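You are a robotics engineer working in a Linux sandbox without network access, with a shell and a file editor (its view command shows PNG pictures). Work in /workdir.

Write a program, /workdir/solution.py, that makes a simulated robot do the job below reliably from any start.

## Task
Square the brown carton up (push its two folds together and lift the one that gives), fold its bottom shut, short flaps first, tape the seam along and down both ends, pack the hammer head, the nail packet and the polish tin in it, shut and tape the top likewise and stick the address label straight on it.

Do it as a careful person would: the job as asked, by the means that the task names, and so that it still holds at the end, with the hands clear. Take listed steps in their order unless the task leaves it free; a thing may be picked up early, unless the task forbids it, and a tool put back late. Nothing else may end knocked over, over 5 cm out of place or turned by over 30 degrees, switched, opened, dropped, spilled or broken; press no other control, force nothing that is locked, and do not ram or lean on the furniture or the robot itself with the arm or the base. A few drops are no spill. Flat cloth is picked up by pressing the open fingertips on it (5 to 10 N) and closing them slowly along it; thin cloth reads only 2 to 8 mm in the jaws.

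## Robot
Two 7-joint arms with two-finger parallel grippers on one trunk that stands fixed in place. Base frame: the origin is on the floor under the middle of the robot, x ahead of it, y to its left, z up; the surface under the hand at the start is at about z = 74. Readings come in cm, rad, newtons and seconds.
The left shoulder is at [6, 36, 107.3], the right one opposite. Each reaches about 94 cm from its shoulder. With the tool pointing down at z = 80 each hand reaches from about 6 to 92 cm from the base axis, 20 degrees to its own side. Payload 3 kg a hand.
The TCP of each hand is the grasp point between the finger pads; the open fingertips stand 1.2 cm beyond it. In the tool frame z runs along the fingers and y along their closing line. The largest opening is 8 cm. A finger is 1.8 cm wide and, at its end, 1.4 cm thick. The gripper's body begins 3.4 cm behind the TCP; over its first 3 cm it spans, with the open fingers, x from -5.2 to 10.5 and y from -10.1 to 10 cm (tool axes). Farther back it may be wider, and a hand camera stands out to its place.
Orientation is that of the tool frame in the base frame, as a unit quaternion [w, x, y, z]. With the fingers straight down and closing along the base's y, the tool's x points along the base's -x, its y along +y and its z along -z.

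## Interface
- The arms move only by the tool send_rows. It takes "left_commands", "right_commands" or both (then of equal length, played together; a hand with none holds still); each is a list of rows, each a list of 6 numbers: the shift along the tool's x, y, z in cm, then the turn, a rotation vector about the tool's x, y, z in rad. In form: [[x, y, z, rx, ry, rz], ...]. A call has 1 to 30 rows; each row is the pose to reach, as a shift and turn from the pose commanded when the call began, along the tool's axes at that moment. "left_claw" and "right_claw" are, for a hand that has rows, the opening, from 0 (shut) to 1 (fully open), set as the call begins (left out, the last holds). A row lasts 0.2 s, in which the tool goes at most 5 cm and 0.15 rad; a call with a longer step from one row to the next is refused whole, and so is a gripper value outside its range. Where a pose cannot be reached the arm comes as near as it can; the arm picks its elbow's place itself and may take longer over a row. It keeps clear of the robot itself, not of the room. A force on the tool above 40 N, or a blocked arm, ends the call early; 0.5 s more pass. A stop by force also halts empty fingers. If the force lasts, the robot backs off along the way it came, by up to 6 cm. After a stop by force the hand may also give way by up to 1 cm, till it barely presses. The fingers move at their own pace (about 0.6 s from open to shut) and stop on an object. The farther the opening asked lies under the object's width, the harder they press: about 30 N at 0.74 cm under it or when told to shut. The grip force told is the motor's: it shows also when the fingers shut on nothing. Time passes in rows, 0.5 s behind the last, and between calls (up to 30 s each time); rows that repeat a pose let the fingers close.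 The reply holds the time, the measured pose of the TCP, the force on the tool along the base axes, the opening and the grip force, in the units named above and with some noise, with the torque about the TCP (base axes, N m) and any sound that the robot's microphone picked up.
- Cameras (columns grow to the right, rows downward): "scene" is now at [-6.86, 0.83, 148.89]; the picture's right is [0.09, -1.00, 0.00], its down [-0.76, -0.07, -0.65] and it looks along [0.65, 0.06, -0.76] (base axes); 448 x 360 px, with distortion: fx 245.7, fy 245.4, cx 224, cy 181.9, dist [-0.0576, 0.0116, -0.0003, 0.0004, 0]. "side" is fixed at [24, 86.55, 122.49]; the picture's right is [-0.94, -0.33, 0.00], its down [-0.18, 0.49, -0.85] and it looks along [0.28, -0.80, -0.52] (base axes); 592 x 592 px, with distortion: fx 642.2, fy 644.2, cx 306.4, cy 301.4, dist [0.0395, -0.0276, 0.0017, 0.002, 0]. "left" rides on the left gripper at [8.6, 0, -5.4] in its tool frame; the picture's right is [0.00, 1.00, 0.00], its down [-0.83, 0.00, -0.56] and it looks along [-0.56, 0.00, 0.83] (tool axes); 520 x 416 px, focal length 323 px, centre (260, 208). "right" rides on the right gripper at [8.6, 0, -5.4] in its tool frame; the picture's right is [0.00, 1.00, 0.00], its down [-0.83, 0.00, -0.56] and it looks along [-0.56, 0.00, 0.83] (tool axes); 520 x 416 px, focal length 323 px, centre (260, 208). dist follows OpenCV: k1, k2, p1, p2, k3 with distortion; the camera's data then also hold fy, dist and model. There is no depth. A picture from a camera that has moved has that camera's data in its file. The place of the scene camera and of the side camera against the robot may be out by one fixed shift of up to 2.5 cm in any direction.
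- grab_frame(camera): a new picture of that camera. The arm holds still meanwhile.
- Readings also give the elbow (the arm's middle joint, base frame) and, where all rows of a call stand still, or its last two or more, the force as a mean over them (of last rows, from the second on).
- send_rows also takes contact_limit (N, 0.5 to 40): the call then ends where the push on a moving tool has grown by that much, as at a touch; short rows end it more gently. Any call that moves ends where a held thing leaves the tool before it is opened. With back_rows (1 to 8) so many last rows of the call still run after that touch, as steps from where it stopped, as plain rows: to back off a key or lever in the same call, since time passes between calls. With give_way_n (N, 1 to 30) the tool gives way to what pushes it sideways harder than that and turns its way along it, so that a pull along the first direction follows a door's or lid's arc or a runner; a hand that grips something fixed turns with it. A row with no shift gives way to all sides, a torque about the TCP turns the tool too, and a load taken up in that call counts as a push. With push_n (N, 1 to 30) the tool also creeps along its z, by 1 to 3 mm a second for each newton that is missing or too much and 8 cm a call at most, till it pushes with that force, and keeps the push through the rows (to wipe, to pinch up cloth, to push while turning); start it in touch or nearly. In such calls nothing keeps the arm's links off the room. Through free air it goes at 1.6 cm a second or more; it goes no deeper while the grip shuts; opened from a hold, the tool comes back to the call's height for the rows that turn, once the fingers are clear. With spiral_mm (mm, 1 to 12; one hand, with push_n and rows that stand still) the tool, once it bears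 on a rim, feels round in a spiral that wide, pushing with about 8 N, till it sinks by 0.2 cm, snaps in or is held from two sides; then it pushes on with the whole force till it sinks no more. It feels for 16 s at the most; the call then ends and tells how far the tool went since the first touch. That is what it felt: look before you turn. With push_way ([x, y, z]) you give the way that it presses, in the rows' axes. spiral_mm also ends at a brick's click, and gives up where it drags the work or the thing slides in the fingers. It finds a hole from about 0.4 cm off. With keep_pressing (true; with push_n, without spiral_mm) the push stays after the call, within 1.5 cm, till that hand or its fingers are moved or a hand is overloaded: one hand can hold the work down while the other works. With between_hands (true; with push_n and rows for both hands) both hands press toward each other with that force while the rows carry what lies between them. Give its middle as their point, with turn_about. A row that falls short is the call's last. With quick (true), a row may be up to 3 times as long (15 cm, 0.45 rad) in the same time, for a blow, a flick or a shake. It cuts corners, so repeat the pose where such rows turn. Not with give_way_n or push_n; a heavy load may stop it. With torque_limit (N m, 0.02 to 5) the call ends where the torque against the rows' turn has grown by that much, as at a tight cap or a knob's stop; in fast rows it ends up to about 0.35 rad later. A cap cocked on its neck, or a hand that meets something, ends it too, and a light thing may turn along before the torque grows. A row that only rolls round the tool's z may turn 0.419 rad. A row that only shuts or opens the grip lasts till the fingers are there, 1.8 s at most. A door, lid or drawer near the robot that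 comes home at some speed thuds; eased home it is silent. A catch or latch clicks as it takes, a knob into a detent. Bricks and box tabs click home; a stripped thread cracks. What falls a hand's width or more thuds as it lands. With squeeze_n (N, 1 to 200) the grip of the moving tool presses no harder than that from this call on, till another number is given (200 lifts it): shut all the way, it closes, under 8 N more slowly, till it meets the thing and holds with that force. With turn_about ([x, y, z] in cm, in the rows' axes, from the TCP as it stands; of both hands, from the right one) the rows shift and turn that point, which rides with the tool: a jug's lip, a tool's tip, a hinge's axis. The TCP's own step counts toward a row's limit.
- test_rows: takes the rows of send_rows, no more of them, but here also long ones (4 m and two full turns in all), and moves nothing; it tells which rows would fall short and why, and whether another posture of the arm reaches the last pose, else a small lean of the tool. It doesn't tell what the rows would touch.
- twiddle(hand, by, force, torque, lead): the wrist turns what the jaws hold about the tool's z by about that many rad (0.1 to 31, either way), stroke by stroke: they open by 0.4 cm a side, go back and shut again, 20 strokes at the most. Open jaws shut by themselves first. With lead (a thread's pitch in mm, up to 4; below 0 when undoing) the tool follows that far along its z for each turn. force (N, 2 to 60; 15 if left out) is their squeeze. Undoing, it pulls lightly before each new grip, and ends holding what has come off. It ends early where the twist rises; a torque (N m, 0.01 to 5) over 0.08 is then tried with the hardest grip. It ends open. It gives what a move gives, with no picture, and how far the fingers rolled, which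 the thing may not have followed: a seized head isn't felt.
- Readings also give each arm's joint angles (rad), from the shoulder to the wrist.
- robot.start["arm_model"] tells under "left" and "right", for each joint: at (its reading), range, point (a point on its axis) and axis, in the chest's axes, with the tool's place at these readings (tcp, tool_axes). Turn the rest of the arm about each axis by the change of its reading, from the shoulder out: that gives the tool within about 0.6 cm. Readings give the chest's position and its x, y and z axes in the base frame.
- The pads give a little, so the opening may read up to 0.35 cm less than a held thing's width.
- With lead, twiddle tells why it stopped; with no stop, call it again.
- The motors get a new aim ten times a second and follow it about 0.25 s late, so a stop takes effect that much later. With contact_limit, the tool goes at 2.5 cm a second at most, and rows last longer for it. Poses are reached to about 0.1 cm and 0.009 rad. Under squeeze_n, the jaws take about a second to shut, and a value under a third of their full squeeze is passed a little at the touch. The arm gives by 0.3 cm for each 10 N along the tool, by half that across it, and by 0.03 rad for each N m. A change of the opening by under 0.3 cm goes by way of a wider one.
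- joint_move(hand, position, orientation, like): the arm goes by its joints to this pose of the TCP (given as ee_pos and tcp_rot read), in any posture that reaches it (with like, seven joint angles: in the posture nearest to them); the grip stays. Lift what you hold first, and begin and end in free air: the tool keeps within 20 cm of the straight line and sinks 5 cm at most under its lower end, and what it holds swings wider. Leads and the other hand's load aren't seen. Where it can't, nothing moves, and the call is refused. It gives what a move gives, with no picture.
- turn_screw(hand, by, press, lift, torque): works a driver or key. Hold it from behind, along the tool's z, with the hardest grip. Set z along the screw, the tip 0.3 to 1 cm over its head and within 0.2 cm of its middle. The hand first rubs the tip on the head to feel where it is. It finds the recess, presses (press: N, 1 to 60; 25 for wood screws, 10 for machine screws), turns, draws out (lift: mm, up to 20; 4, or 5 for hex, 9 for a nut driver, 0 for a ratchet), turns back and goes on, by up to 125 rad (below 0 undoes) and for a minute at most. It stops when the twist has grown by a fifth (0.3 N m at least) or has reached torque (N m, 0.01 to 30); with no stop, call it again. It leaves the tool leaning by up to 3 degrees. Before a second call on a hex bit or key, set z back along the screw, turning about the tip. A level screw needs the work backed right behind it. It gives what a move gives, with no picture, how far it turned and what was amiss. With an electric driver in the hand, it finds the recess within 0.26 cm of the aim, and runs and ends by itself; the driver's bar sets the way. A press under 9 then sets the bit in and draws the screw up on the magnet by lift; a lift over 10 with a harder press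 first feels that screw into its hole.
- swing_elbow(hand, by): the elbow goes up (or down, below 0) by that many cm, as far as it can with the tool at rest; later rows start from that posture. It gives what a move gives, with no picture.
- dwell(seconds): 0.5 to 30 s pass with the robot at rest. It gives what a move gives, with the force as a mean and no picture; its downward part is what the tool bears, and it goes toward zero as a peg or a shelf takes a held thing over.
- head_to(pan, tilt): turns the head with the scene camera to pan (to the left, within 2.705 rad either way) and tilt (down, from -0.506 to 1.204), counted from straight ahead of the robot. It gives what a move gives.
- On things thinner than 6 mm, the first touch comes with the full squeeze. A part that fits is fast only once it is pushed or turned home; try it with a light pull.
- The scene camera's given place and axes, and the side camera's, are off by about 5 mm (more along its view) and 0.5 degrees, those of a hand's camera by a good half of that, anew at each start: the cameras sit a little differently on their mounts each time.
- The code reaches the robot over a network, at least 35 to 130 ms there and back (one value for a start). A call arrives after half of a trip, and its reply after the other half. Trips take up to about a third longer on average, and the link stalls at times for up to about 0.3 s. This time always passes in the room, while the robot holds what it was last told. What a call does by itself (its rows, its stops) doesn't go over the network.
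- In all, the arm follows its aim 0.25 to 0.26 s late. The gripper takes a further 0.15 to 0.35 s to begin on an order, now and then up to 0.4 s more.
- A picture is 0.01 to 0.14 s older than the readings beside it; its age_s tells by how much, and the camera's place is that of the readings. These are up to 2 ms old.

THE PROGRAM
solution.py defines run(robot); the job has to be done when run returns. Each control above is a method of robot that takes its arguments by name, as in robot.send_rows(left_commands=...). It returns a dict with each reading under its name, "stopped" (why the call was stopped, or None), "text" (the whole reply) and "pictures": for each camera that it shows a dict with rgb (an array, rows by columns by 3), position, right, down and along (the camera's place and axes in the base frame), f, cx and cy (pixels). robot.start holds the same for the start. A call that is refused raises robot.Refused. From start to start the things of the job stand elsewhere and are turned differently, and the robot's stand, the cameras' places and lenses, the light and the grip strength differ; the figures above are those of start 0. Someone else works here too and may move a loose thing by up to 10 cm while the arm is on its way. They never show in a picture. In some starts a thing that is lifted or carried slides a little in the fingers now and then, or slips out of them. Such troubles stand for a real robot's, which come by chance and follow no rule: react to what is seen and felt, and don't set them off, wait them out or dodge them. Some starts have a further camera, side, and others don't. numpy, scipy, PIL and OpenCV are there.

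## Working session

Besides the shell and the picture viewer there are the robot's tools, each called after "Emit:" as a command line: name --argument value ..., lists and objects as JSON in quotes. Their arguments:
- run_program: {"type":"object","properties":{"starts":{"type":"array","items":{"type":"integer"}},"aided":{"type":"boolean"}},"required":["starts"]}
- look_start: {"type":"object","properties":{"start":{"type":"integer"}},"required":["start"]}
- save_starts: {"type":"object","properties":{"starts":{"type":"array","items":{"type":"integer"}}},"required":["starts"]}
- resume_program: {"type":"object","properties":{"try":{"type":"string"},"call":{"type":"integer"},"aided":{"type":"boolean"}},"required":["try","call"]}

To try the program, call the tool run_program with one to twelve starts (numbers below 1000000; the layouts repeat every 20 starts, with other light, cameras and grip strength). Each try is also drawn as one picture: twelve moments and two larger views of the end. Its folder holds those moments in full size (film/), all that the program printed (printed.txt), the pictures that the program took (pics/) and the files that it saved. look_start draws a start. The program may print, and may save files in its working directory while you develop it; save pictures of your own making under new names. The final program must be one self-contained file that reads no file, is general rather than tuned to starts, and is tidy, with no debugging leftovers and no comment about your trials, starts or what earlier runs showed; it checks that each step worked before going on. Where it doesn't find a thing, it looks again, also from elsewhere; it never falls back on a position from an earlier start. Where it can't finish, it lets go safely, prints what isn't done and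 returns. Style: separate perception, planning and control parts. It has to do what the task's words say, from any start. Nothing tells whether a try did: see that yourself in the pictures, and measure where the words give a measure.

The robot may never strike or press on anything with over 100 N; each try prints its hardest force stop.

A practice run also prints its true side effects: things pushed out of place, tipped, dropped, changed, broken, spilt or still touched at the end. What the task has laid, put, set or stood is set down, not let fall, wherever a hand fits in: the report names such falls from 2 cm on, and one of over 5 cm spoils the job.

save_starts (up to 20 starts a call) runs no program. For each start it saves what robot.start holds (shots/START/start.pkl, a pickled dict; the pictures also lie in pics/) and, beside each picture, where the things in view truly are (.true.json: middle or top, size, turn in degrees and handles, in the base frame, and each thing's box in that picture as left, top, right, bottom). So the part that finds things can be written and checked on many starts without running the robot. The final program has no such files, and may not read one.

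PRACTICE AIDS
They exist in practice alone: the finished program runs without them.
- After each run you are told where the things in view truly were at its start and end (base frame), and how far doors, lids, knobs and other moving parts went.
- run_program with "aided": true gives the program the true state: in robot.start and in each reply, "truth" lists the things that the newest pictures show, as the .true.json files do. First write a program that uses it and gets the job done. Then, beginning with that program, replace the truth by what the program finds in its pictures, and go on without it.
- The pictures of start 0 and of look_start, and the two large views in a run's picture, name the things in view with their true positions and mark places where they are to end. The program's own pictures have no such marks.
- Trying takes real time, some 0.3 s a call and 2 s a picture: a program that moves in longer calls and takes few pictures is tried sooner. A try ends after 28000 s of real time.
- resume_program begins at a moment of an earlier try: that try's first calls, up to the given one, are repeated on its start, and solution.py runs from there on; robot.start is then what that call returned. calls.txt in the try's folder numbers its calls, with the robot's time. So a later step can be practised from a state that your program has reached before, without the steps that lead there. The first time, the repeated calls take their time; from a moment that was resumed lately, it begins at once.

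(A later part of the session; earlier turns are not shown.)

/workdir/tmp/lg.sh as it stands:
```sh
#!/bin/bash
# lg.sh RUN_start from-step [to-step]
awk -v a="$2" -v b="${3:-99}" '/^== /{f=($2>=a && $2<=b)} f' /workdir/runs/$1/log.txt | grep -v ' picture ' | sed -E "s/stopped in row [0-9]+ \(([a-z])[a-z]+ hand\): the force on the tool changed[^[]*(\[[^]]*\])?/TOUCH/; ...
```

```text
truly, at the end (base frame, cm): brown carton middle [46.9, -0.4, 85.6], turned -89.0 degrees; hammer head middle [30.7, 27.6, 75.5], turned -95.0 degrees; brown carton inside top [54.1, -0.2, 89.6], turned -89.0 degrees; nail packet middle [33.6, 37.2, 75.4], turned -171.0 degrees; polish tin middle [49.3, -43.0, 75.6], turned -146.0 degrees; address label middle [47.7, 37.0, 81.5], turned -107.0 degrees; brown carton back bottom flap middle [61.3, 0.0, 93.8], turned to 0.0 degrees (shut 90.0, open 0.0); brown carton right bottom flap middle [54.3, -6.9, 89.2], turned to 100.1 degrees (shut 90.0, open 0.0); brown carton front bottom flap middle [46.9, -0.4, 93.8], turned to 0.0 degrees (shut 90.0, open 0.0); brown carton right wall middle [54.4, -10.4, 85.6], turned to 89.9 degrees (shut 90.0, open 0.0); brown carton left bottom flap middle [53.9, 6.4, 89.4], turned to 97.5 degrees (shut 90.0, open 0.0); brown carton left wall middle [53.8, 10.0, 85.6], turned to 89.9 degrees (shut 90.0, open 0.0); brown carton back wall middle [61.3, 0.0, 85.6], turned to 90.1 degrees (shut 90.0, open 0.0); brown carton right top flap middle [54.3, -10.4, 77.9], turned to -0.0 degrees (shut 90.0, open 0.0); brown carton left top flap middle [53.8, 10.0, 77.9], turned to 0.0 degrees (shut 90.0, open 0.0); brown carton back top flap middle [61.2, 0.0, 77.5], turned to 0.7 degrees (shut 90.0, open 0.0)
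truly, parts that move: brown carton back wall turns from 90 (shut) to 0 (open) degrees: 178 at the start, 45 to 178 on the way, 90.1 at the end; brown carton back bottom flap turns from 90 (shut) to 0 (open) degrees: 0 at the start, 0 to 0 on the way, 0 at the end; brown carton back top flap turns from 90 (shut) to 0 (open) degrees: 0 at the start, 0 to 1.2 on the way, 0.7 at the end; brown carton right bottom flap turns from 90 (shut) to 0 (open) degrees: -0 at the start, -0 to 164.3 on the way, 100.1 at the end; brown carton left wall turns from 90 (shut) to 0 (open) degrees: 2 at the start, 2 to 135 on the way, 89.9 at the end; brown carton front bottom flap turns from 90 (shut) to 0 (open) degrees: 0 at the start, 0 to 0.1 on the way, 0 at the end; brown carton front top flap turns from 90 (shut) to 0 (open) degrees: 0 at the start, 0 to 0.3 on the way, -0 at the end; brown carton left bottom flap turns from 90 (shut) to 0 (open) degrees: 0 at the start, 0 to 160.3 on the way, 97.5 at the end
call 99 Trying to fold the short bottom flaps: the short flaps did not stay folded.
call 118 Trying to fold the short bottom flaps: the short flaps did not stay folded.
call 137 Trying to fold the short bottom flaps: the short flaps did not stay folded.

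start 36: the program ran to its end; ended at 1201 s after 392 calls; force stops 0; side effects: none; picture: runs/055_start36/film.png
truly, at the start (base frame, cm): hammer head middle [36.5, 31.6, 75.5], turned -180.0 degrees; brown carton inside top [51.8, 13.8, 81.3], turned 173.0 degrees; nail packet middle [46.3, 44.0, 75.4], turned -56.0 degrees; polish tin middle [31.4, -27.2, 75.6], turned 16.0 degrees; address label middle [60.0, 34.6, 81.5], turned -100.0 degrees; brown carton left top flap middle [53.4, 1.9, 74.8], turned to 0.0 degrees (shut 90.0, open 0.0); brown carton front top flap middle [50.4, 1.8, 74.2], turned to 0.0 degrees (shut 90.0, open 0.0); brown carton back top flap middle [36.5, 3.5, 75.1], turned to 0.0 degrees (shut 90.0, open 0.0); brown carton left wall middle [54.4, 9.5, 74.8], turned to 2.0 degrees (shut 90.0, open 0.0); brown carton right top flap middle [33.6, 4.3, 74.4], turned to -0.0 degrees (shut 90.0, open 0.0); brown carton back wall middle [37.5, 11.6, 75.1], turned to 178.0 degrees (shut 90.0, open 0.0); brown carton back bottom flap middle [38.5, 19.7, 75.1], turned to 0.0 degrees (shut 90.0, open 0.0); brown carton right bottom flap middle [35.4, 19.6, 74.4], turned to -0.0 degrees (shut 90.0, open 0.0); red tape gun middle [52.4, -26.6, 76.9], turned 10.0 degrees; brown carton right wall middle [34.5, 12.0, 74.4], turned to 2.0 degrees (shut 90.0, open 0.0); brown carton left bottom flap middle [55.3, 17.2, 74.8], turned to 0.0 degrees (shut 90.0, open 0.0)
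truly, at the end (base frame, cm): brown carton middle [51.3, -1.1, 78.7], turned 178.0 degrees; hammer head middle [54.5, 8.4, 76.2], turned 178.0 degrees; brown carton inside top [51.5, 6.1, 74.8], turned 178.0 degrees; nail packet middle [54.5, 4.2, 76.1], turned -1.0 degrees; polish tin middle [47.4, 5.7, 76.3], turned -168.0 degrees; address label middle [51.2, 10.0, 83.5], turned -92.0 degrees; brown carton back top flap middle [51.0, 9.7, 83.3], turned to 90.3 degrees (shut 90.0, open 0.0); brown carton front top flap middle [51.4, 2.5, 83.3], turned to 90.2 degrees (shut 90.0, open 0.0); brown carton right top flap middle [44.6, 6.4, 82.9], turned to 89.9 degrees (shut 90.0, open 0.0); brown carton left top flap middle [57.8, 5.8, 82.9], turned to 89.9 degrees (shut 90.0, open 0.0); brown carton back wall middle [51.1, 13.3, 78.7], turned to 92.6 degrees (shut 90.0, open 0.0); brown carton right wall middle [41.0, 6.4, 78.7], turned to 87.4 degrees (shut 90.0, open 0.0); brown carton left wall middle [61.4, 5.8, 78.7], turned to 87.4 degrees (shut 90.0, open 0.0); red tape gun middle [52.5, -27.4, 76.9], turned 10.0 degrees; brown carton back bottom flap middle [51.0, 9.7, 74.2], turned to 90.0 degrees (shut 90.0, open 0.0); leaflet middle [82.2, 2.2, 87.3], turned -94.0 degrees
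truly, parts that move: brown carton left top flap turns from 90 (shut) to 0 (open) degrees: 0 at the start, 0 to 136 on the way, 89.9 at the end; brown carton front top flap turns from 90 (shut) to 0 (open) degrees: 0 at the start, -156.5 to 90.6 on the way, 90.2 at the end; brown carton back top flap turns from 90 (shut) to 0 (open) degrees: 0 at the start, -160.9 to 90.3 on the way, 90.3 at the end; brown carton left wall turns from 90 (shut) to 0 (open) degrees: 2 at the start, 2 to 135 on the way, 87.4 at the end; brown carton right top flap turns from 90 (shut) to 0 (open) degrees: -0 at the start, -0.1 to 133.5 on the way, 89.9 at the end; brown carton back wall turns from 90 (shut) to 0 (open) degrees: 178 at the start, 45 to 178 on the way, 92.6 at the end; brown carton back bottom flap turns from 90 (shut) to 0 (open) degrees: 0 at the start, -0.5 to 90.5 on the way, 90 at the end; brown carton right bottom flap turns from 90 (shut) to 0 (open) degrees: -0 at the start, -0 to 157.5 on the way, 89.7 at the end
tape 1.0 [np.float64(0.25), np.float64(4.5)]
call 140 Trying to shut and tape the bottom: the tape does not run along the seam and down both ends.
tape 1.0 [np.float64(4.5), np.float64(4.5)]
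tape 1.0 [np.float64(4.5), np.float64(4.5)]
label [-0.1  3.9  9.5] -0.528095170274014
done 392

start 37: the program ran to its end; ended at 1011 s after 328 calls; force stops 0; side effects: none; picture: runs/055_start37/film.png
truly, at the start (base frame, cm): brown carton middle [35.5, 8.4, 74.2], turned -78.0 degrees; hammer head middle [38.9, 34.8, 75.5], turned 63.0 degrees; brown carton inside top [31.6, 7.6, 81.3], turned -78.0 degrees; nail packet middle [47.8, 30.4, 75.4], turned 73.0 degrees; polish tin middle [44.8, -38.1, 75.6], turned -171.0 degrees; address label middle [60.2, 37.3, 81.5], turned -96.0 degrees; red tape gun middle [47.4, -21.6, 76.9], turned 10.0 degrees; label feeder middle [64.0, 36.9, 77.7], turned -96.0 degrees; leaflet middle [79.7, 7.0, 87.3], turned -85.0 degrees; brown carton back top flap middle [46.3, -3.6, 75.1], turned to 0.0 degrees (shut 90.0, open 0.0); brown carton back wall middle [38.4, -5.3, 75.1], turned to 178.0 degrees (shut 90.0, open 0.0); brown carton left top flap middle [42.4, 13.0, 74.8], turned to 0.0 degrees (shut 90.0, open 0.0); brown carton front top flap middle [43.4, 10.1, 74.2], turned to 0.0 degrees (shut 90.0, open 0.0); brown carton left wall middle [34.8, 11.4, 74.8], turned to 2.0 degrees (shut 90.0, open 0.0)
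truly, at the end (base frame, cm): brown carton middle [48.7, 2.0, 78.7], turned -177.0 degrees; hammer head middle [51.4, 11.7, 76.2], turned -177.0 degrees; brown carton inside top [48.4, 9.1, 74.8], turned -177.0 degrees; nail packet middle [51.7, 7.7, 76.1], turned 2.0 degrees; polish tin middle [44.4, 8.6, 76.3], turned 69.0 degrees; address label middle [48.0, 12.8, 83.5], turned -88.0 degrees; brown carton back top flap middle [47.6, 12.7, 83.3], turned to 90.3 degrees (shut 90.0, open 0.0); brown carton front top flap middle [48.6, 5.5, 83.3], turned to 90.2 degrees (shut 90.0, open 0.0); brown carton right top flap middle [41.5, 9.0, 82.9], turned to 89.9 degrees (shut 90.0, open 0.0); brown carton left top flap middle [54.7, 9.3, 82.9], turned to 89.9 degrees (shut 90.0, open 0.0); brown carton back wall middle [47.5, 16.3, 78.7], turned to 92.6 degrees (shut 90.0, open 0.0); brown carton left wall middle [58.3, 9.6, 78.7], turned to 87.4 degrees (shut 90.0, open 0.0); brown carton right wall middle [37.9, 8.7, 78.7], turned to 87.4 degrees (shut 90.0, open 0.0); red tape gun middle [47.5, -21.3, 76.9], turned 10.0 degrees; brown carton back bottom flap middle [47.6, 12.7, 74.2], turned to 90.0 degrees (shut 90.0, open 0.0); brown carton front bottom flap middle [48.6, 5.5, 74.2], turned to 90.0 degrees (shut 90.0, open 0.0)
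truly, parts that move: brown carton back top flap turns from 90 (shut) to 0 (open) degrees: 0 at the start, -157.2 to 90.3 on the way, 90.3 at the end; brown carton back wall turns from 90 (shut) to 0 (open) degrees: 178 at the start, 45 to 178 on the way, 92.6 at the end; brown carton left top flap turns from 90 (shut) to 0 (open) degrees: 0 at the start, 0 to 136.1 on the way, 89.9 at the end; brown carton front top flap turns from 90 (shut) to 0 (open) degrees: 0 at the start, -158.7 to 90.6 on the way, 90.2 at the end; brown carton left wall turns from 90 (shut) to 0 (open) degrees: 2 at the start, 2 to 135 on the way, 87.4 at the end; brown carton back bottom flap turns from 90 (shut) to 0 (open) degrees: 0 at the start, -0.5 to 90.5 on the way, 90 at the end; brown carton right top flap turns from 90 (shut) to 0 (open) degrees: -0 at the start, -0 to 133.6 on the way, 89.9 at the end; brown carton right wall turns from 90 (shut) to 0 (open) degrees: 2 at the start, 2 to 135 on the way, 87.4 at the end
tape 1.0 [np.float64(3.5), np.float64(4.5)]
tape 1.0 [np.float64(4.5), np.float64(4.5)]
label [0.  3.8 9.5] 0.35754663101030815
done 328

start 38: the program ran to its end; ended at 90 s after 30 calls; force stops 3, the hardest at 40 N; side effects: order head is still touched; picture: runs/055_start38/film.png
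truly, at the start (base frame, cm): brown carton middle [45.9, 17.3, 74.2], turned -56.0 degrees; hammer head middle [53.1, 47.6, 75.5], turned -130.0 degrees; brown carton inside top [42.7, 15.0, 81.3], turned -56.0 degrees; nail packet middle [48.8, 36.8, 75.4], turned -11.0 degrees; polish tin middle [49.3, -33.3, 75.6], turned -55.0 degrees; address label middle [67.7, 43.2, 81.5], turned -60.0 degrees; red tape gun middle [57.4, -16.6, 76.9], turned 10.0 degrees; brown carton right top flap middle [61.9, 7.5, 74.4], turned to -0.0 degrees (shut 90.0, open 0.0); brown carton back wall middle [53.8, 5.7, 75.1], turned to 178.0 degrees (shut 90.0, open 0.0); brown carton back top flap middle [60.5, 10.2, 75.1], turned to 0.0 degrees (shut 90.0, open 0.0); brown carton back bottom flap middle [47.0, 1.1, 75.1], turned to 0.0 degrees (shut 90.0, open 0.0); leaflet middle [86.7, 10.5, 87.3], turned -90.0 degrees; brown carton left top flap middle [50.7, 24.1, 74.8], turned to 0.0 degrees (shut 90.0, open 0.0); brown carton front top flap middle [52.7, 21.8, 74.2], turned to 0.0 degrees (shut 90.0, open 0.0); label feeder middle [70.9, 45.1, 77.7], turned -60.0 degrees; brown carton left wall middle [44.2, 19.8, 74.8], turned to 2.0 degrees (shut 90.0, open 0.0)
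truly, at the end (base frame, cm): brown carton middle [45.9, 17.3, 74.2], turned -56.0 degrees; hammer head middle [53.1, 47.7, 75.5], turned -130.0 degrees; brown carton inside top [42.7, 15.0, 81.3], turned -56.0 degrees; nail packet middle [48.8, 36.8, 75.4], turned -11.0 degrees; polish tin middle [49.3, -33.3, 75.6], turned -55.0 degrees; address label middle [67.7, 43.2, 81.5], turned -60.0 degrees; label feeder middle [70.9, 45.1, 77.7], turned -60.0 degrees; brown carton left top flap middle [50.7, 24.1, 74.8], turned to 0.0 degrees (shut 90.0, open 0.0); brown carton front top flap middle [52.7, 21.8, 74.2], turned to 0.0 degrees (shut 90.0, open 0.0); brown carton left wall middle [44.2, 19.8, 74.8], turned to 2.0 degrees (shut 90.0, open 0.0); brown carton left bottom flap middle [37.8, 15.4, 74.8], turned to 0.0 degrees (shut 90.0, open 0.0); brown carton front bottom flap middle [39.2, 12.7, 74.2], turned to 0.0 degrees (shut 90.0, open 0.0); brown carton back top flap middle [60.5, 10.2, 75.1], turned to 0.0 degrees (shut 90.0, open 0.0); brown carton right top flap middle [61.9, 7.5, 74.4], turned to -0.0 degrees (shut 90.0, open 0.0); brown carton back wall middle [53.8, 5.7, 75.1], turned to 178.0 degrees (shut 90.0, open 0.0)
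truly, parts that move: brown carton right top flap turns from 90 (shut) to 0 (open) degrees: -0 at the start, -0 to -0 on the way, -0 at the end; brown carton back wall turns from 90 (shut) to 0 (open) degrees: 178 at the start, 178 to 178 on the way, 178 at the end; brown carton back top flap turns from 90 (shut) to 0 (open) degrees: 0 at the start, 0 to 0 on the way, 0 at the end; brown carton back bottom flap turns from 90 (shut) to 0 (open) degrees: 0 at the start, 0 to 0 on the way, 0 at the end; brown carton left top flap turns from 90 (shut) to 0 (open) degrees: 0 at the start, 0 to 0 on the way, 0 at the end; brown carton front top flap turns from 90 (shut) to 0 (open) degrees: 0 at the start, 0 to 0 on the way, 0 at the end; brown carton left wall turns from 90 (shut) to 0 (open) degrees: 2 at the start, 2 to 2 on the way, 2 at the end; brown carton left bottom flap turns from 90 (shut) to 0 (open) degrees: 0 at the start, 0 to 0 on the way, 0 at the end
call 23 Trying to square the carton up: a move was stopped (stopped in row 2 (left hand): the force on the tool passed its limit at 40 N (the readings are from after the stop); the commanded pose is now the measured one).
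call 29 Trying to square the carton up: a move was stopped (stopped in row 2 (left hand): the force on the tool passed its limit at 40 N (the readings are from after the stop); the commanded pose is now the measured one).
call 30 Trying to square the carton up: a move was stopped (stopped in row 1 (left hand): the force on the tool passed its limit at 40 N (the readings are from after the stop); the commanded pose is now the measured one).

start 39: the program ran to its end; ended at 1049 s after 348 calls; force stops 0; side effects: none; picture: runs/055_start39/film.png
truly, at the start (base frame, cm): brown carton middle [41.0, 9.0, 74.2], turned -90.0 degrees; hammer head middle [37.8, 39.3, 75.5], turned -84.0 degrees; brown carton inside top [37.0, 9.0, 81.3], turned -90.0 degrees; nail packet middle [28.9, 25.2, 75.4], turned -84.0 degrees; polish tin middle [34.0, -46.2, 75.6], turned 94.0 degrees; address label middle [51.3, 33.0, 81.5], turned -90.0 degrees; brown carton back top flap middle [49.1, -5.0, 75.1], turned to 0.0 degrees (shut 90.0, open 0.0); brown carton right top flap middle [48.7, -8.0, 74.4], turned to -0.0 degrees (shut 90.0, open 0.0); label feeder middle [55.1, 33.0, 77.7], turned -90.0 degrees; red tape gun middle [47.4, -26.6, 76.9], turned 10.0 degrees; leaflet middle [75.9, 2.0, 87.3], turned -90.0 degrees; brown carton back wall middle [41.0, -5.0, 75.1], turned to 178.0 degrees (shut 90.0, open 0.0); brown carton right wall middle [41.0, -8.0, 74.4], turned to 2.0 degrees (shut 90.0, open 0.0); brown carton front top flap middle [49.1, 9.0, 74.2], turned to 0.0 degrees (shut 90.0, open 0.0); brown carton right bottom flap middle [33.3, -8.0, 74.4], turned to -0.0 degrees (shut 90.0, open 0.0); brown carton back bottom flap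 middle [32.9, -5.0, 75.1], turned to 0.0 degrees (shut 90.0, open 0.0)
truly, at the end (base frame, cm): brown carton middle [46.1, 1.6, 78.7], turned -176.0 degrees; hammer head middle [48.5, 11.6, 76.2], turned -176.0 degrees; brown carton inside top [45.6, 8.7, 74.8], turned -176.0 degrees; nail packet middle [49.1, 7.2, 76.1], turned -176.0 degrees; polish tin middle [41.6, 7.7, 76.3], turned 130.0 degrees; address label middle [44.9, 12.4, 83.5], turned -85.0 degrees; brown carton back top flap middle [44.7, 12.3, 83.3], turned to 90.3 degrees (shut 90.0, open 0.0); brown carton front top flap middle [45.8, 5.1, 83.3], turned to 90.2 degrees (shut 90.0, open 0.0); brown carton left top flap middle [51.9, 9.0, 82.9], turned to 89.9 degrees (shut 90.0, open 0.0); brown carton right top flap middle [38.7, 8.4, 82.9], turned to 89.9 degrees (shut 90.0, open 0.0); brown carton back wall middle [44.5, 15.8, 78.7], turned to 92.5 degrees (shut 90.0, open 0.0); brown carton left wall middle [55.4, 9.5, 78.7], turned to 87.5 degrees (shut 90.0, open 0.0); leaflet middle [75.9, 2.0, 87.3], turned -90.0 degrees; brown carton right wall middle [35.1, 8.0, 78.7], turned to 87.5 degrees (shut 90.0, open 0.0); label feeder middle [55.1, 33.0, 77.7], turned -90.0 degrees; brown carton back bottom flap middle [44.7, 12.3, 74.2], turned to 90.0 degrees (shut 90.0, open 0.0)
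truly, parts that move: brown carton back top flap turns from 90 (shut) to 0 (open) degrees: 0 at the start, -154.3 to 90.3 on the way, 90.3 at the end; brown carton right top flap turns from 90 (shut) to 0 (open) degrees: -0 at the start, -0 to 133.5 on the way, 89.9 at the end; brown carton back wall turns from 90 (shut) to 0 (open) degrees: 178 at the start, 45 to 178 on the way, 92.5 at the end; brown carton right wall turns from 90 (shut) to 0 (open) degrees: 2 at the start, 2 to 135 on the way, 87.5 at the end; brown carton front top flap turns from 90 (shut) to 0 (open) degrees: 0 at the start, -158.3 to 90.6 on the way, 90.2 at the end; brown carton right bottom flap turns from 90 (shut) to 0 (open) degrees: -0 at the start, -0 to 160.8 on the way, 89.7 at the end; brown carton back bottom flap turns from 90 (shut) to 0 (open) degrees: 0 at the start, -0.7 to 90.6 on the way, 90 at the end; brown carton left top flap turns from 90 (shut) to 0 (open) degrees: 0 at the start, 0 to 136 on the way, 89.9 at the end
tape 1.0 [np.float64(4.5), np.float64(4.5)]
tape 1.0 [np.float64(4.5), np.float64(4.5)]
label [-0.1  3.7  9.5] 1.306980967642204
done 348

start 23: the program ran to its end; ended at 1279 s after 425 calls; force stops 0; side effects: none; picture: runs/055_start23/film.png
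truly, at the start (base frame, cm): brown carton middle [53.9, 8.7, 74.2], turned -58.0 degrees; hammer head middle [56.1, 37.5, 75.5], turned 76.0 degrees; brown carton inside top [50.5, 6.6, 81.3], turned -58.0 degrees; nail packet middle [43.3, 29.8, 75.4], turned -48.0 degrees; polish tin middle [42.1, -49.7, 75.6], turned -179.0 degrees; address label middle [62.7, 34.2, 81.5], turned -90.0 degrees; brown carton right bottom flap middle [56.3, -9.8, 74.4], turned to -0.0 degrees (shut 90.0, open 0.0); red tape gun middle [57.4, -26.6, 76.9], turned 10.0 degrees; brown carton back bottom flap middle [54.3, -7.5, 75.1], turned to 0.0 degrees (shut 90.0, open 0.0); brown carton right wall middle [62.9, -5.8, 74.4], turned to 2.0 degrees (shut 90.0, open 0.0); brown carton back wall middle [61.3, -3.2, 75.1], turned to 178.0 degrees (shut 90.0, open 0.0); brown carton right top flap middle [69.4, -1.7, 74.4], turned to -0.0 degrees (shut 90.0, open 0.0); brown carton back top flap middle [68.2, 1.1, 75.1], turned to 0.0 degrees (shut 90.0, open 0.0); label feeder middle [66.5, 34.3, 77.7], turned -90.0 degrees; leaflet middle [85.9, 2.8, 87.3], turned -87.0 degrees; brown carton front bottom flap middle [47.0, 4.4, 74.2], turned to 0.0 degrees (shut 90.0, open 0.0)
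truly, at the end (base frame, cm): brown carton middle [54.2, -1.7, 78.7], turned 177.0 degrees; hammer head middle [57.4, 7.7, 76.2], turned 177.0 degrees; brown carton inside top [54.5, 5.5, 74.8], turned 177.0 degrees; nail packet middle [57.6, 3.5, 76.1], turned -3.0 degrees; polish tin middle [50.3, 5.2, 76.3], turned 19.0 degrees; address label middle [54.2, 9.2, 83.5], turned -93.0 degrees; brown carton back top flap middle [54.1, 9.1, 83.3], turned to 90.3 degrees (shut 90.0, open 0.0); brown carton right top flap middle [47.6, 5.9, 82.9], turned to 89.9 degrees (shut 90.0, open 0.0); brown carton front top flap middle [54.4, 1.9, 83.3], turned to 90.2 degrees (shut 90.0, open 0.0); brown carton left top flap middle [60.8, 5.0, 82.9], turned to 89.9 degrees (shut 90.0, open 0.0); brown carton back wall middle [54.2, 12.7, 78.7], turned to 92.6 degrees (shut 90.0, open 0.0); brown carton right wall middle [44.0, 5.9, 78.7], turned to 87.4 degrees (shut 90.0, open 0.0); brown carton left wall middle [64.4, 5.0, 78.7], turned to 87.4 degrees (shut 90.0, open 0.0); red tape gun middle [57.3, -26.3, 76.9], turned 10.0 degrees; brown carton back bottom flap middle [54.1, 9.1, 74.2], turned to 90.0 degrees (shut 90.0, open 0.0); brown carton right bottom flap middle [47.6, 5.9, 74.5], turned to 89.7 degrees (shut 90.0, open 0.0)
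truly, parts that move: brown carton right bottom flap turns from 90 (shut) to 0 (open) degrees: -0 at the start, -0 to 158.6 on the way, 89.7 at the end; brown carton back bottom flap turns from 90 (shut) to 0 (open) degrees: 0 at the start, -0.2 to 90.5 on the way, 90 at the end; brown carton right wall turns from 90 (shut) to 0 (open) degrees: 2 at the start, 2 to 135 on the way, 87.4 at the end; brown carton back wall turns from 90 (shut) to 0 (open) degrees: 178 at the start, 45 to 178 on the way, 92.6 at the end; brown carton right top flap turns from 90 (shut) to 0 (open) degrees: -0 at the start, -0 to 133.7 on the way, 89.9 at the end; brown carton back top flap turns from 90 (shut) to 0 (open) degrees: 0 at the start, -156.1 to 90.3 on the way, 90.3 at the end; brown carton front bottom flap turns from 90 (shut) to 0 (open) degrees: 0 at the start, 0 to 90.6 on the way, 90 at the end; brown carton left top flap turns from 90 (shut) to 0 (open) degrees: 0 at the start, 0 to 136.1 on the way, 89.9 at the end
call 84 Trying to fold the short bottom flaps: the short flaps did not stay folded.
tape 1.0 [np.float64(0.25), np.float64(4.5)]
call 170 Trying to shut and tape the bottom: the tape does not run along the seam and down both ends.
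tape 1.0 [np.float64(4.25), np.float64(4.5)]
tape 1.0 [np.float64(4.5), np.float64(4.5)]
label [-0.2  3.7  9.5] -0.725942821774197
done 425

start 25: the program ran to its end; ended at 1145 s after 380 calls; force stops 2, the hardest at 40 N; side effects: none; picture: runs/055_start25/film.png
truly, at the start (base frame, cm): brown carton middle [56.0, 24.0, 74.2], turned -90.0 degrees; hammer head middle [73.4, 35.5, 75.5], turned -161.0 degrees; brown carton inside top [52.0, 24.0, 81.3], turned -90.0 degrees; nail packet middle [56.1, 49.8, 75.4], turned 142.0 degrees; polish tin middle [55.4, -30.3, 75.6], turned -51.0 degrees; address label middle [66.3, 48.0, 81.5], turned -90.0 degrees; red tape gun middle [62.4, -11.6, 76.9], turned 10.0 degrees; brown carton right top flap middle [63.7, 7.0, 74.4], turned to -0.0 degrees (shut 90.0, open 0.0); brown carton back top flap middle [64.1, 10.0, 75.1], turned to 0.0 degrees (shut 90.0, open 0.0); brown carton back wall middle [56.0, 10.0, 75.1], turned to 178.0 degrees (shut 90.0, open 0.0); brown carton right bottom flap middle [48.3, 7.0, 74.4], turned to -0.0 degrees (shut 90.0, open 0.0); brown carton back bottom flap middle [47.9, 10.0, 75.1], turned to 0.0 degrees (shut 90.0, open 0.0); brown carton left bottom flap middle [48.3, 27.0, 74.8], turned to 0.0 degrees (shut 90.0, open 0.0); leaflet middle [90.9, 17.0, 87.3], turned -90.0 degrees; label feeder middle [70.1, 48.0, 77.7], turned -90.0 degrees; brown carton left wall middle [56.0, 27.0, 74.8], turned to 2.0 degrees (shut 90.0, open 0.0)
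truly, at the end (base frame, cm): brown carton middle [55.4, 9.9, 78.7], turned -175.0 degrees; hammer head middle [56.8, 19.8, 76.2], turned 7.0 degrees; brown carton inside top [54.7, 17.1, 74.8], turned -175.0 degrees; nail packet middle [57.9, 15.7, 76.1], turned -175.0 degrees; polish tin middle [50.5, 15.9, 76.3], turned 132.0 degrees; address label middle [54.1, 20.7, 83.5], turned -85.0 degrees; brown carton back top flap middle [53.8, 20.6, 83.3], turned to 90.3 degrees (shut 90.0, open 0.0); brown carton front top flap middle [55.0, 13.5, 83.3], turned to 90.2 degrees (shut 90.0, open 0.0); brown carton right top flap middle [47.8, 16.6, 82.9], turned to 89.9 degrees (shut 90.0, open 0.0); brown carton left top flap middle [61.0, 17.5, 82.9], turned to 89.9 degrees (shut 90.0, open 0.0); brown carton back wall middle [53.5, 24.2, 78.7], turned to 92.7 degrees (shut 90.0, open 0.0); red tape gun middle [62.3, -11.7, 76.9], turned 10.0 degrees; brown carton left wall middle [64.6, 18.0, 78.7], turned to 87.3 degrees (shut 90.0, open 0.0); brown carton right wall middle [44.3, 16.2, 78.7], turned to 87.3 degrees (shut 90.0, open 0.0); brown carton back bottom flap middle [53.8, 20.6, 74.2], turned to 90.0 degrees (shut 90.0, open 0.0); brown carton front bottom flap middle [55.0, 13.5, 74.2], turned to 90.0 degrees (shut 90.0, open 0.0)
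truly, parts that move: brown carton right top flap turns from 90 (shut) to 0 (open) degrees: -0 at the start, -0 to 133.7 on the way, 89.9 at the end; brown carton back top flap turns from 90 (shut) to 0 (open) degrees: 0 at the start, -155.6 to 90.3 on the way, 90.3 at the end; brown carton back wall turns from 90 (shut) to 0 (open) degrees: 178 at the start, 45 to 178 on the way, 92.7 at the end; brown carton right bottom flap turns from 90 (shut) to 0 (open) degrees: -0 at the start, -0 to 159.4 on the way, 89.7 at the end; brown carton back bottom flap turns from 90 (shut) to 0 (open) degrees: 0 at the start, -0.1 to 90.5 on the way, 90 at the end; brown carton left bottom flap turns from 90 (shut) to 0 (open) degrees: 0 at the start, 0 to 157 on the way, 89.6 at the end; brown carton left wall turns from 90 (shut) to 0 (open) degrees: 2 at the start, 2 to 135 on the way, 87.3 at the end; brown carton front bottom flap turns from 90 (shut) to 0 (open) degrees: 0 at the start, 0 to 90.5 on the way, 90 at the end
tape 1.0 [np.float64(4.5), np.float64(4.5)]
call 186 Trying to pack the hammer head: a move was stopped (stopped in row 3 (left hand): the force on the tool passed its limit at 40 N (the readings are from after the stop); the commanded pose is now the measured one).
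call 196 Trying to pack the hammer head: a move was stopped (stopped in row 3 (left hand): the force on the tool passed its limit at 40 N (the readings are from after the stop); the commanded pose is now the measured one).
tape 1.0 [np.float64(4.5), np.float64(4.5)]
label [0.1 3.7 9.5] -0.12176825670871949
done 380
```

```bash
cd /workdir; W=200 tmp/lg.sh 055_start38 2; echo; W=200 tmp/lg.sh 055_start32 2
```

```text
== 2 square the carton up site None
19 s2 L[53.4 47.5 17.3] F[0.4 -0.7 -0.4] T0.02 w7.99 
 found hammer head (52.9,47.2,-129.1) [([53.1, 47.6], -130.0, 0)]
21 s2 L[52.8 47.2 4.9] F[-1.1 -0.6 -0.7] T0.02 w0.02 
22 s2 p L[52.8 47.2 4.2] F[-3.5 -0.6 8.4] T0.07 w0.02 
23 s2 p L[52.9 47.3 4.2] F[0.5 0.5 0.3] T0.02 w1.42 stopped in row 2 (left hand): FORCE at 40 N
 TROUBLE a move was stopped (stopped in row 2 (left hand): FORCE at 40 N
24 s2 L[53. 47.4 8.2] F[-0.4 0.6 -0.3] T0.03 w0.01 R[47.3 -11.6 46.7] F[-0.1 0.1 -0.2] T0.01 w8.00 
25 s2 L[52.9 47.3 17.2] F[0.5 -0.4 -0.3] T0.03 w7.98 
 found hammer head (53.0,47.3,-130.6) [([53.2, 47.7], -130.0, 0)]
27 s2 L[53. 47.2 4.9] F[0.7 -0.5 0.2] T0.03 w0.00 
28 s2 p L[53. 47.1 4.2] F[-2.2 -0.6 7.8] T0.10 w0.00 
29 s2 p L[53. 48.1 4.2] F[-1.3 0. 5.9] T0.03 w1.40 stopped in row 2 (left hand): FORCE at 40 N
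 TROUBLE a move was stopped (stopped in row 2 (left hand): FORCE at 40 N
30 s2 L[53.1 48.1 4.2] F[-0.8 -1.1 2.7] T0.03 w0.00 R[47.3 -11.6 46.7] F[0. -0.2 0.1] T0.05 w8.00 stopped in row 1 (left hand): FORCE at 40 N
 TROUBLE a move was stopped (stopped in row 1 (left hand): FORCE at 40 N

== 2 square the carton up site None
19 s2 L[40.5 38.7 17.1] F[0.2 0.2 -0.3] T0.03 w8.01 
 found nail packet (40.6,38.8,98.3) [([40.5, 38.9], -82.0, 0)]
 near: hands 99.0 fixed 0.8
21 s2 L[40.6 38.9 4.7] F[0.4 0.1 0.1] T0.08 w0.01 
 near: hands 99.0 fixed 0.8
22 s2 p L[40.5 38.8 4. ] F[-2.7 0.1 9.9] T0.10 w0.01 
 near: hands 99.0 fixed 0.4
23 s2 p L[40.6 39. 4.1] F[0.7 -0.2 0.3] T0.02 w0.57 stopped in row 2 (left hand): FORCE at 40 N
 TROUBLE a move was stopped (stopped in row 2 (left hand): FORCE at 40 N
 near: hands 99.0 fixed 1.1
24 s2 L[40.5 39. 7.9] F[0.2 0.2 0. ] T0.03 w0.02 R[47.2 -11.7 46.7] F[0. 0.1 0.3] T0.01 w7.97 
25 s2 L[40.6 38.8 17. ] F[-0.2 0.3 -0.4] T0.02 w7.98 
 found nail packet (40.5,38.9,98.6) [([40.5, 39.0], -82.0, 0)]
 near: hands 99.0 fixed 0.8
27 s2 L[40.4 38.9 4.8] F[-0.8 -0.5 0.2] T0.05 w0.00 
 near: hands 99.0 fixed 0.9
28 s2 p L[40.3 38.8 4. ] F[-2.6 -0.3 10.2] T0.09 w0.00 
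 near: hands 99.0 fixed 0.4
29 s2 p L[40.5 39.4 4. ] F[1.6 0.8 1.8] T0.11 w1.06 stopped in row 2 (left hand): FORCE at 40 N
 TROUBLE a move was stopped (stopped in row 2 (left hand): FORCE at 40 N
 near: hands 99.0 fixed 1.0
30 s2 L[40.5 39.4 8.1] F[-0.1 -0.2 -0.5] T0.03 w0.59 R[48. -11.3 50.6] F[1.2 0. 0.6] T0.04 w7.97 
31 s2 L[40.5 39. 17. ] F[-0.5 -0.1 0.6] T0.05 w8.01 
 found nail packet (40.8,39.2,97.5) [([40.7, 39.3], -83.0, 0)]
 near: hands 99.0 fixed 0.8
33 s2 L[41. 39.1 5. ] F[-0.4 0.3 -0.1] T0.04 w0.00 
 near: hands 99.0 fixed 0.9
34 s2 p L[41. 39.1 4. ] F[-2.7 -0.8 9.1] T0.05 w0.00 
 near: hands 99.0 fixed 0.4
35 s2 p L[41.9 41.9 4. ] F[0.6 -2.7 5.6] T0.06 w0.00 
36 s2 L[41.8 41.9 16.8] F[-0.1 -0.3 -0.6] T0.04 w0.00 
37 s2 L[41.8 41.9 16.8] F[-0.9 -0.2 0.9] T0.04 w7.95 
 found nail packet (41.6,42.0,97.5) [([41.6, 42.1], -83.0, 0)]
39 s2 L[41.1 19.4 32.9] F[0.2 -0.6 -0.6] T0.01 w7.95 R[55.5 -11.9 32.8] F[0.6 -0.4 -0.5] T0.03 w7.97 
 found brown carton (40.6,4.8,22.0) 
42 s2 L[39.2 13.8 3.4] F[-0.1 0. 0.2] T0.04 w2.44 R[41.9 -3.9 3.5] F[-0.5 0.1 0.1] T0.04 w2.51 
43 s2 p L[39.2 13.8 2.3] F[-0.3 1.3 4.7] T0.07 w2.44 R[42. -3.9 2.4] F[-3. -1.8 11.8] T0.05 w2.52 
44 s2 p L[46.3 12.9 2.2] F[-3.4 1.7 8.1] T0.11 w2.43 R[41.5 -4.4 2.4] F[-0.6 0.2 6.4] T0.14 w2.52 
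45 s2 L[41.2 19.7 32.8] F[0. -0.8 0.2] T0.02 w7.93 R[55.4 -11.5 32.7] F[0.1 0.2 0.4] T0.02 w7.98 
 found brown carton (43.9,3.7,-2.1) 
48 s2 L[41.2 19.5 32.8] F[0.1 0.6 -0.7] T0.01 w7.93 R[55.5 -11.8 32.8] F[0.5 -0.3 0.5] T0.04 w7.98 
 found brown carton (43.9,3.6,-2.0) 
 near: hands 14.6 fixed -0.3
51 s2 L[44.7 22.9 3.8] F[-0.1 1.5 0. ] T0.13 w4.77 R[43.5 -15. 3.9] F[1.2 0.3 -0.6] T0.09 w4.78 stopped in row 26 (left hand): FORCE at 53 N
 TROUBLE a move was stopped (stopped in row 26 (left hand): FORCE at 53 N
```

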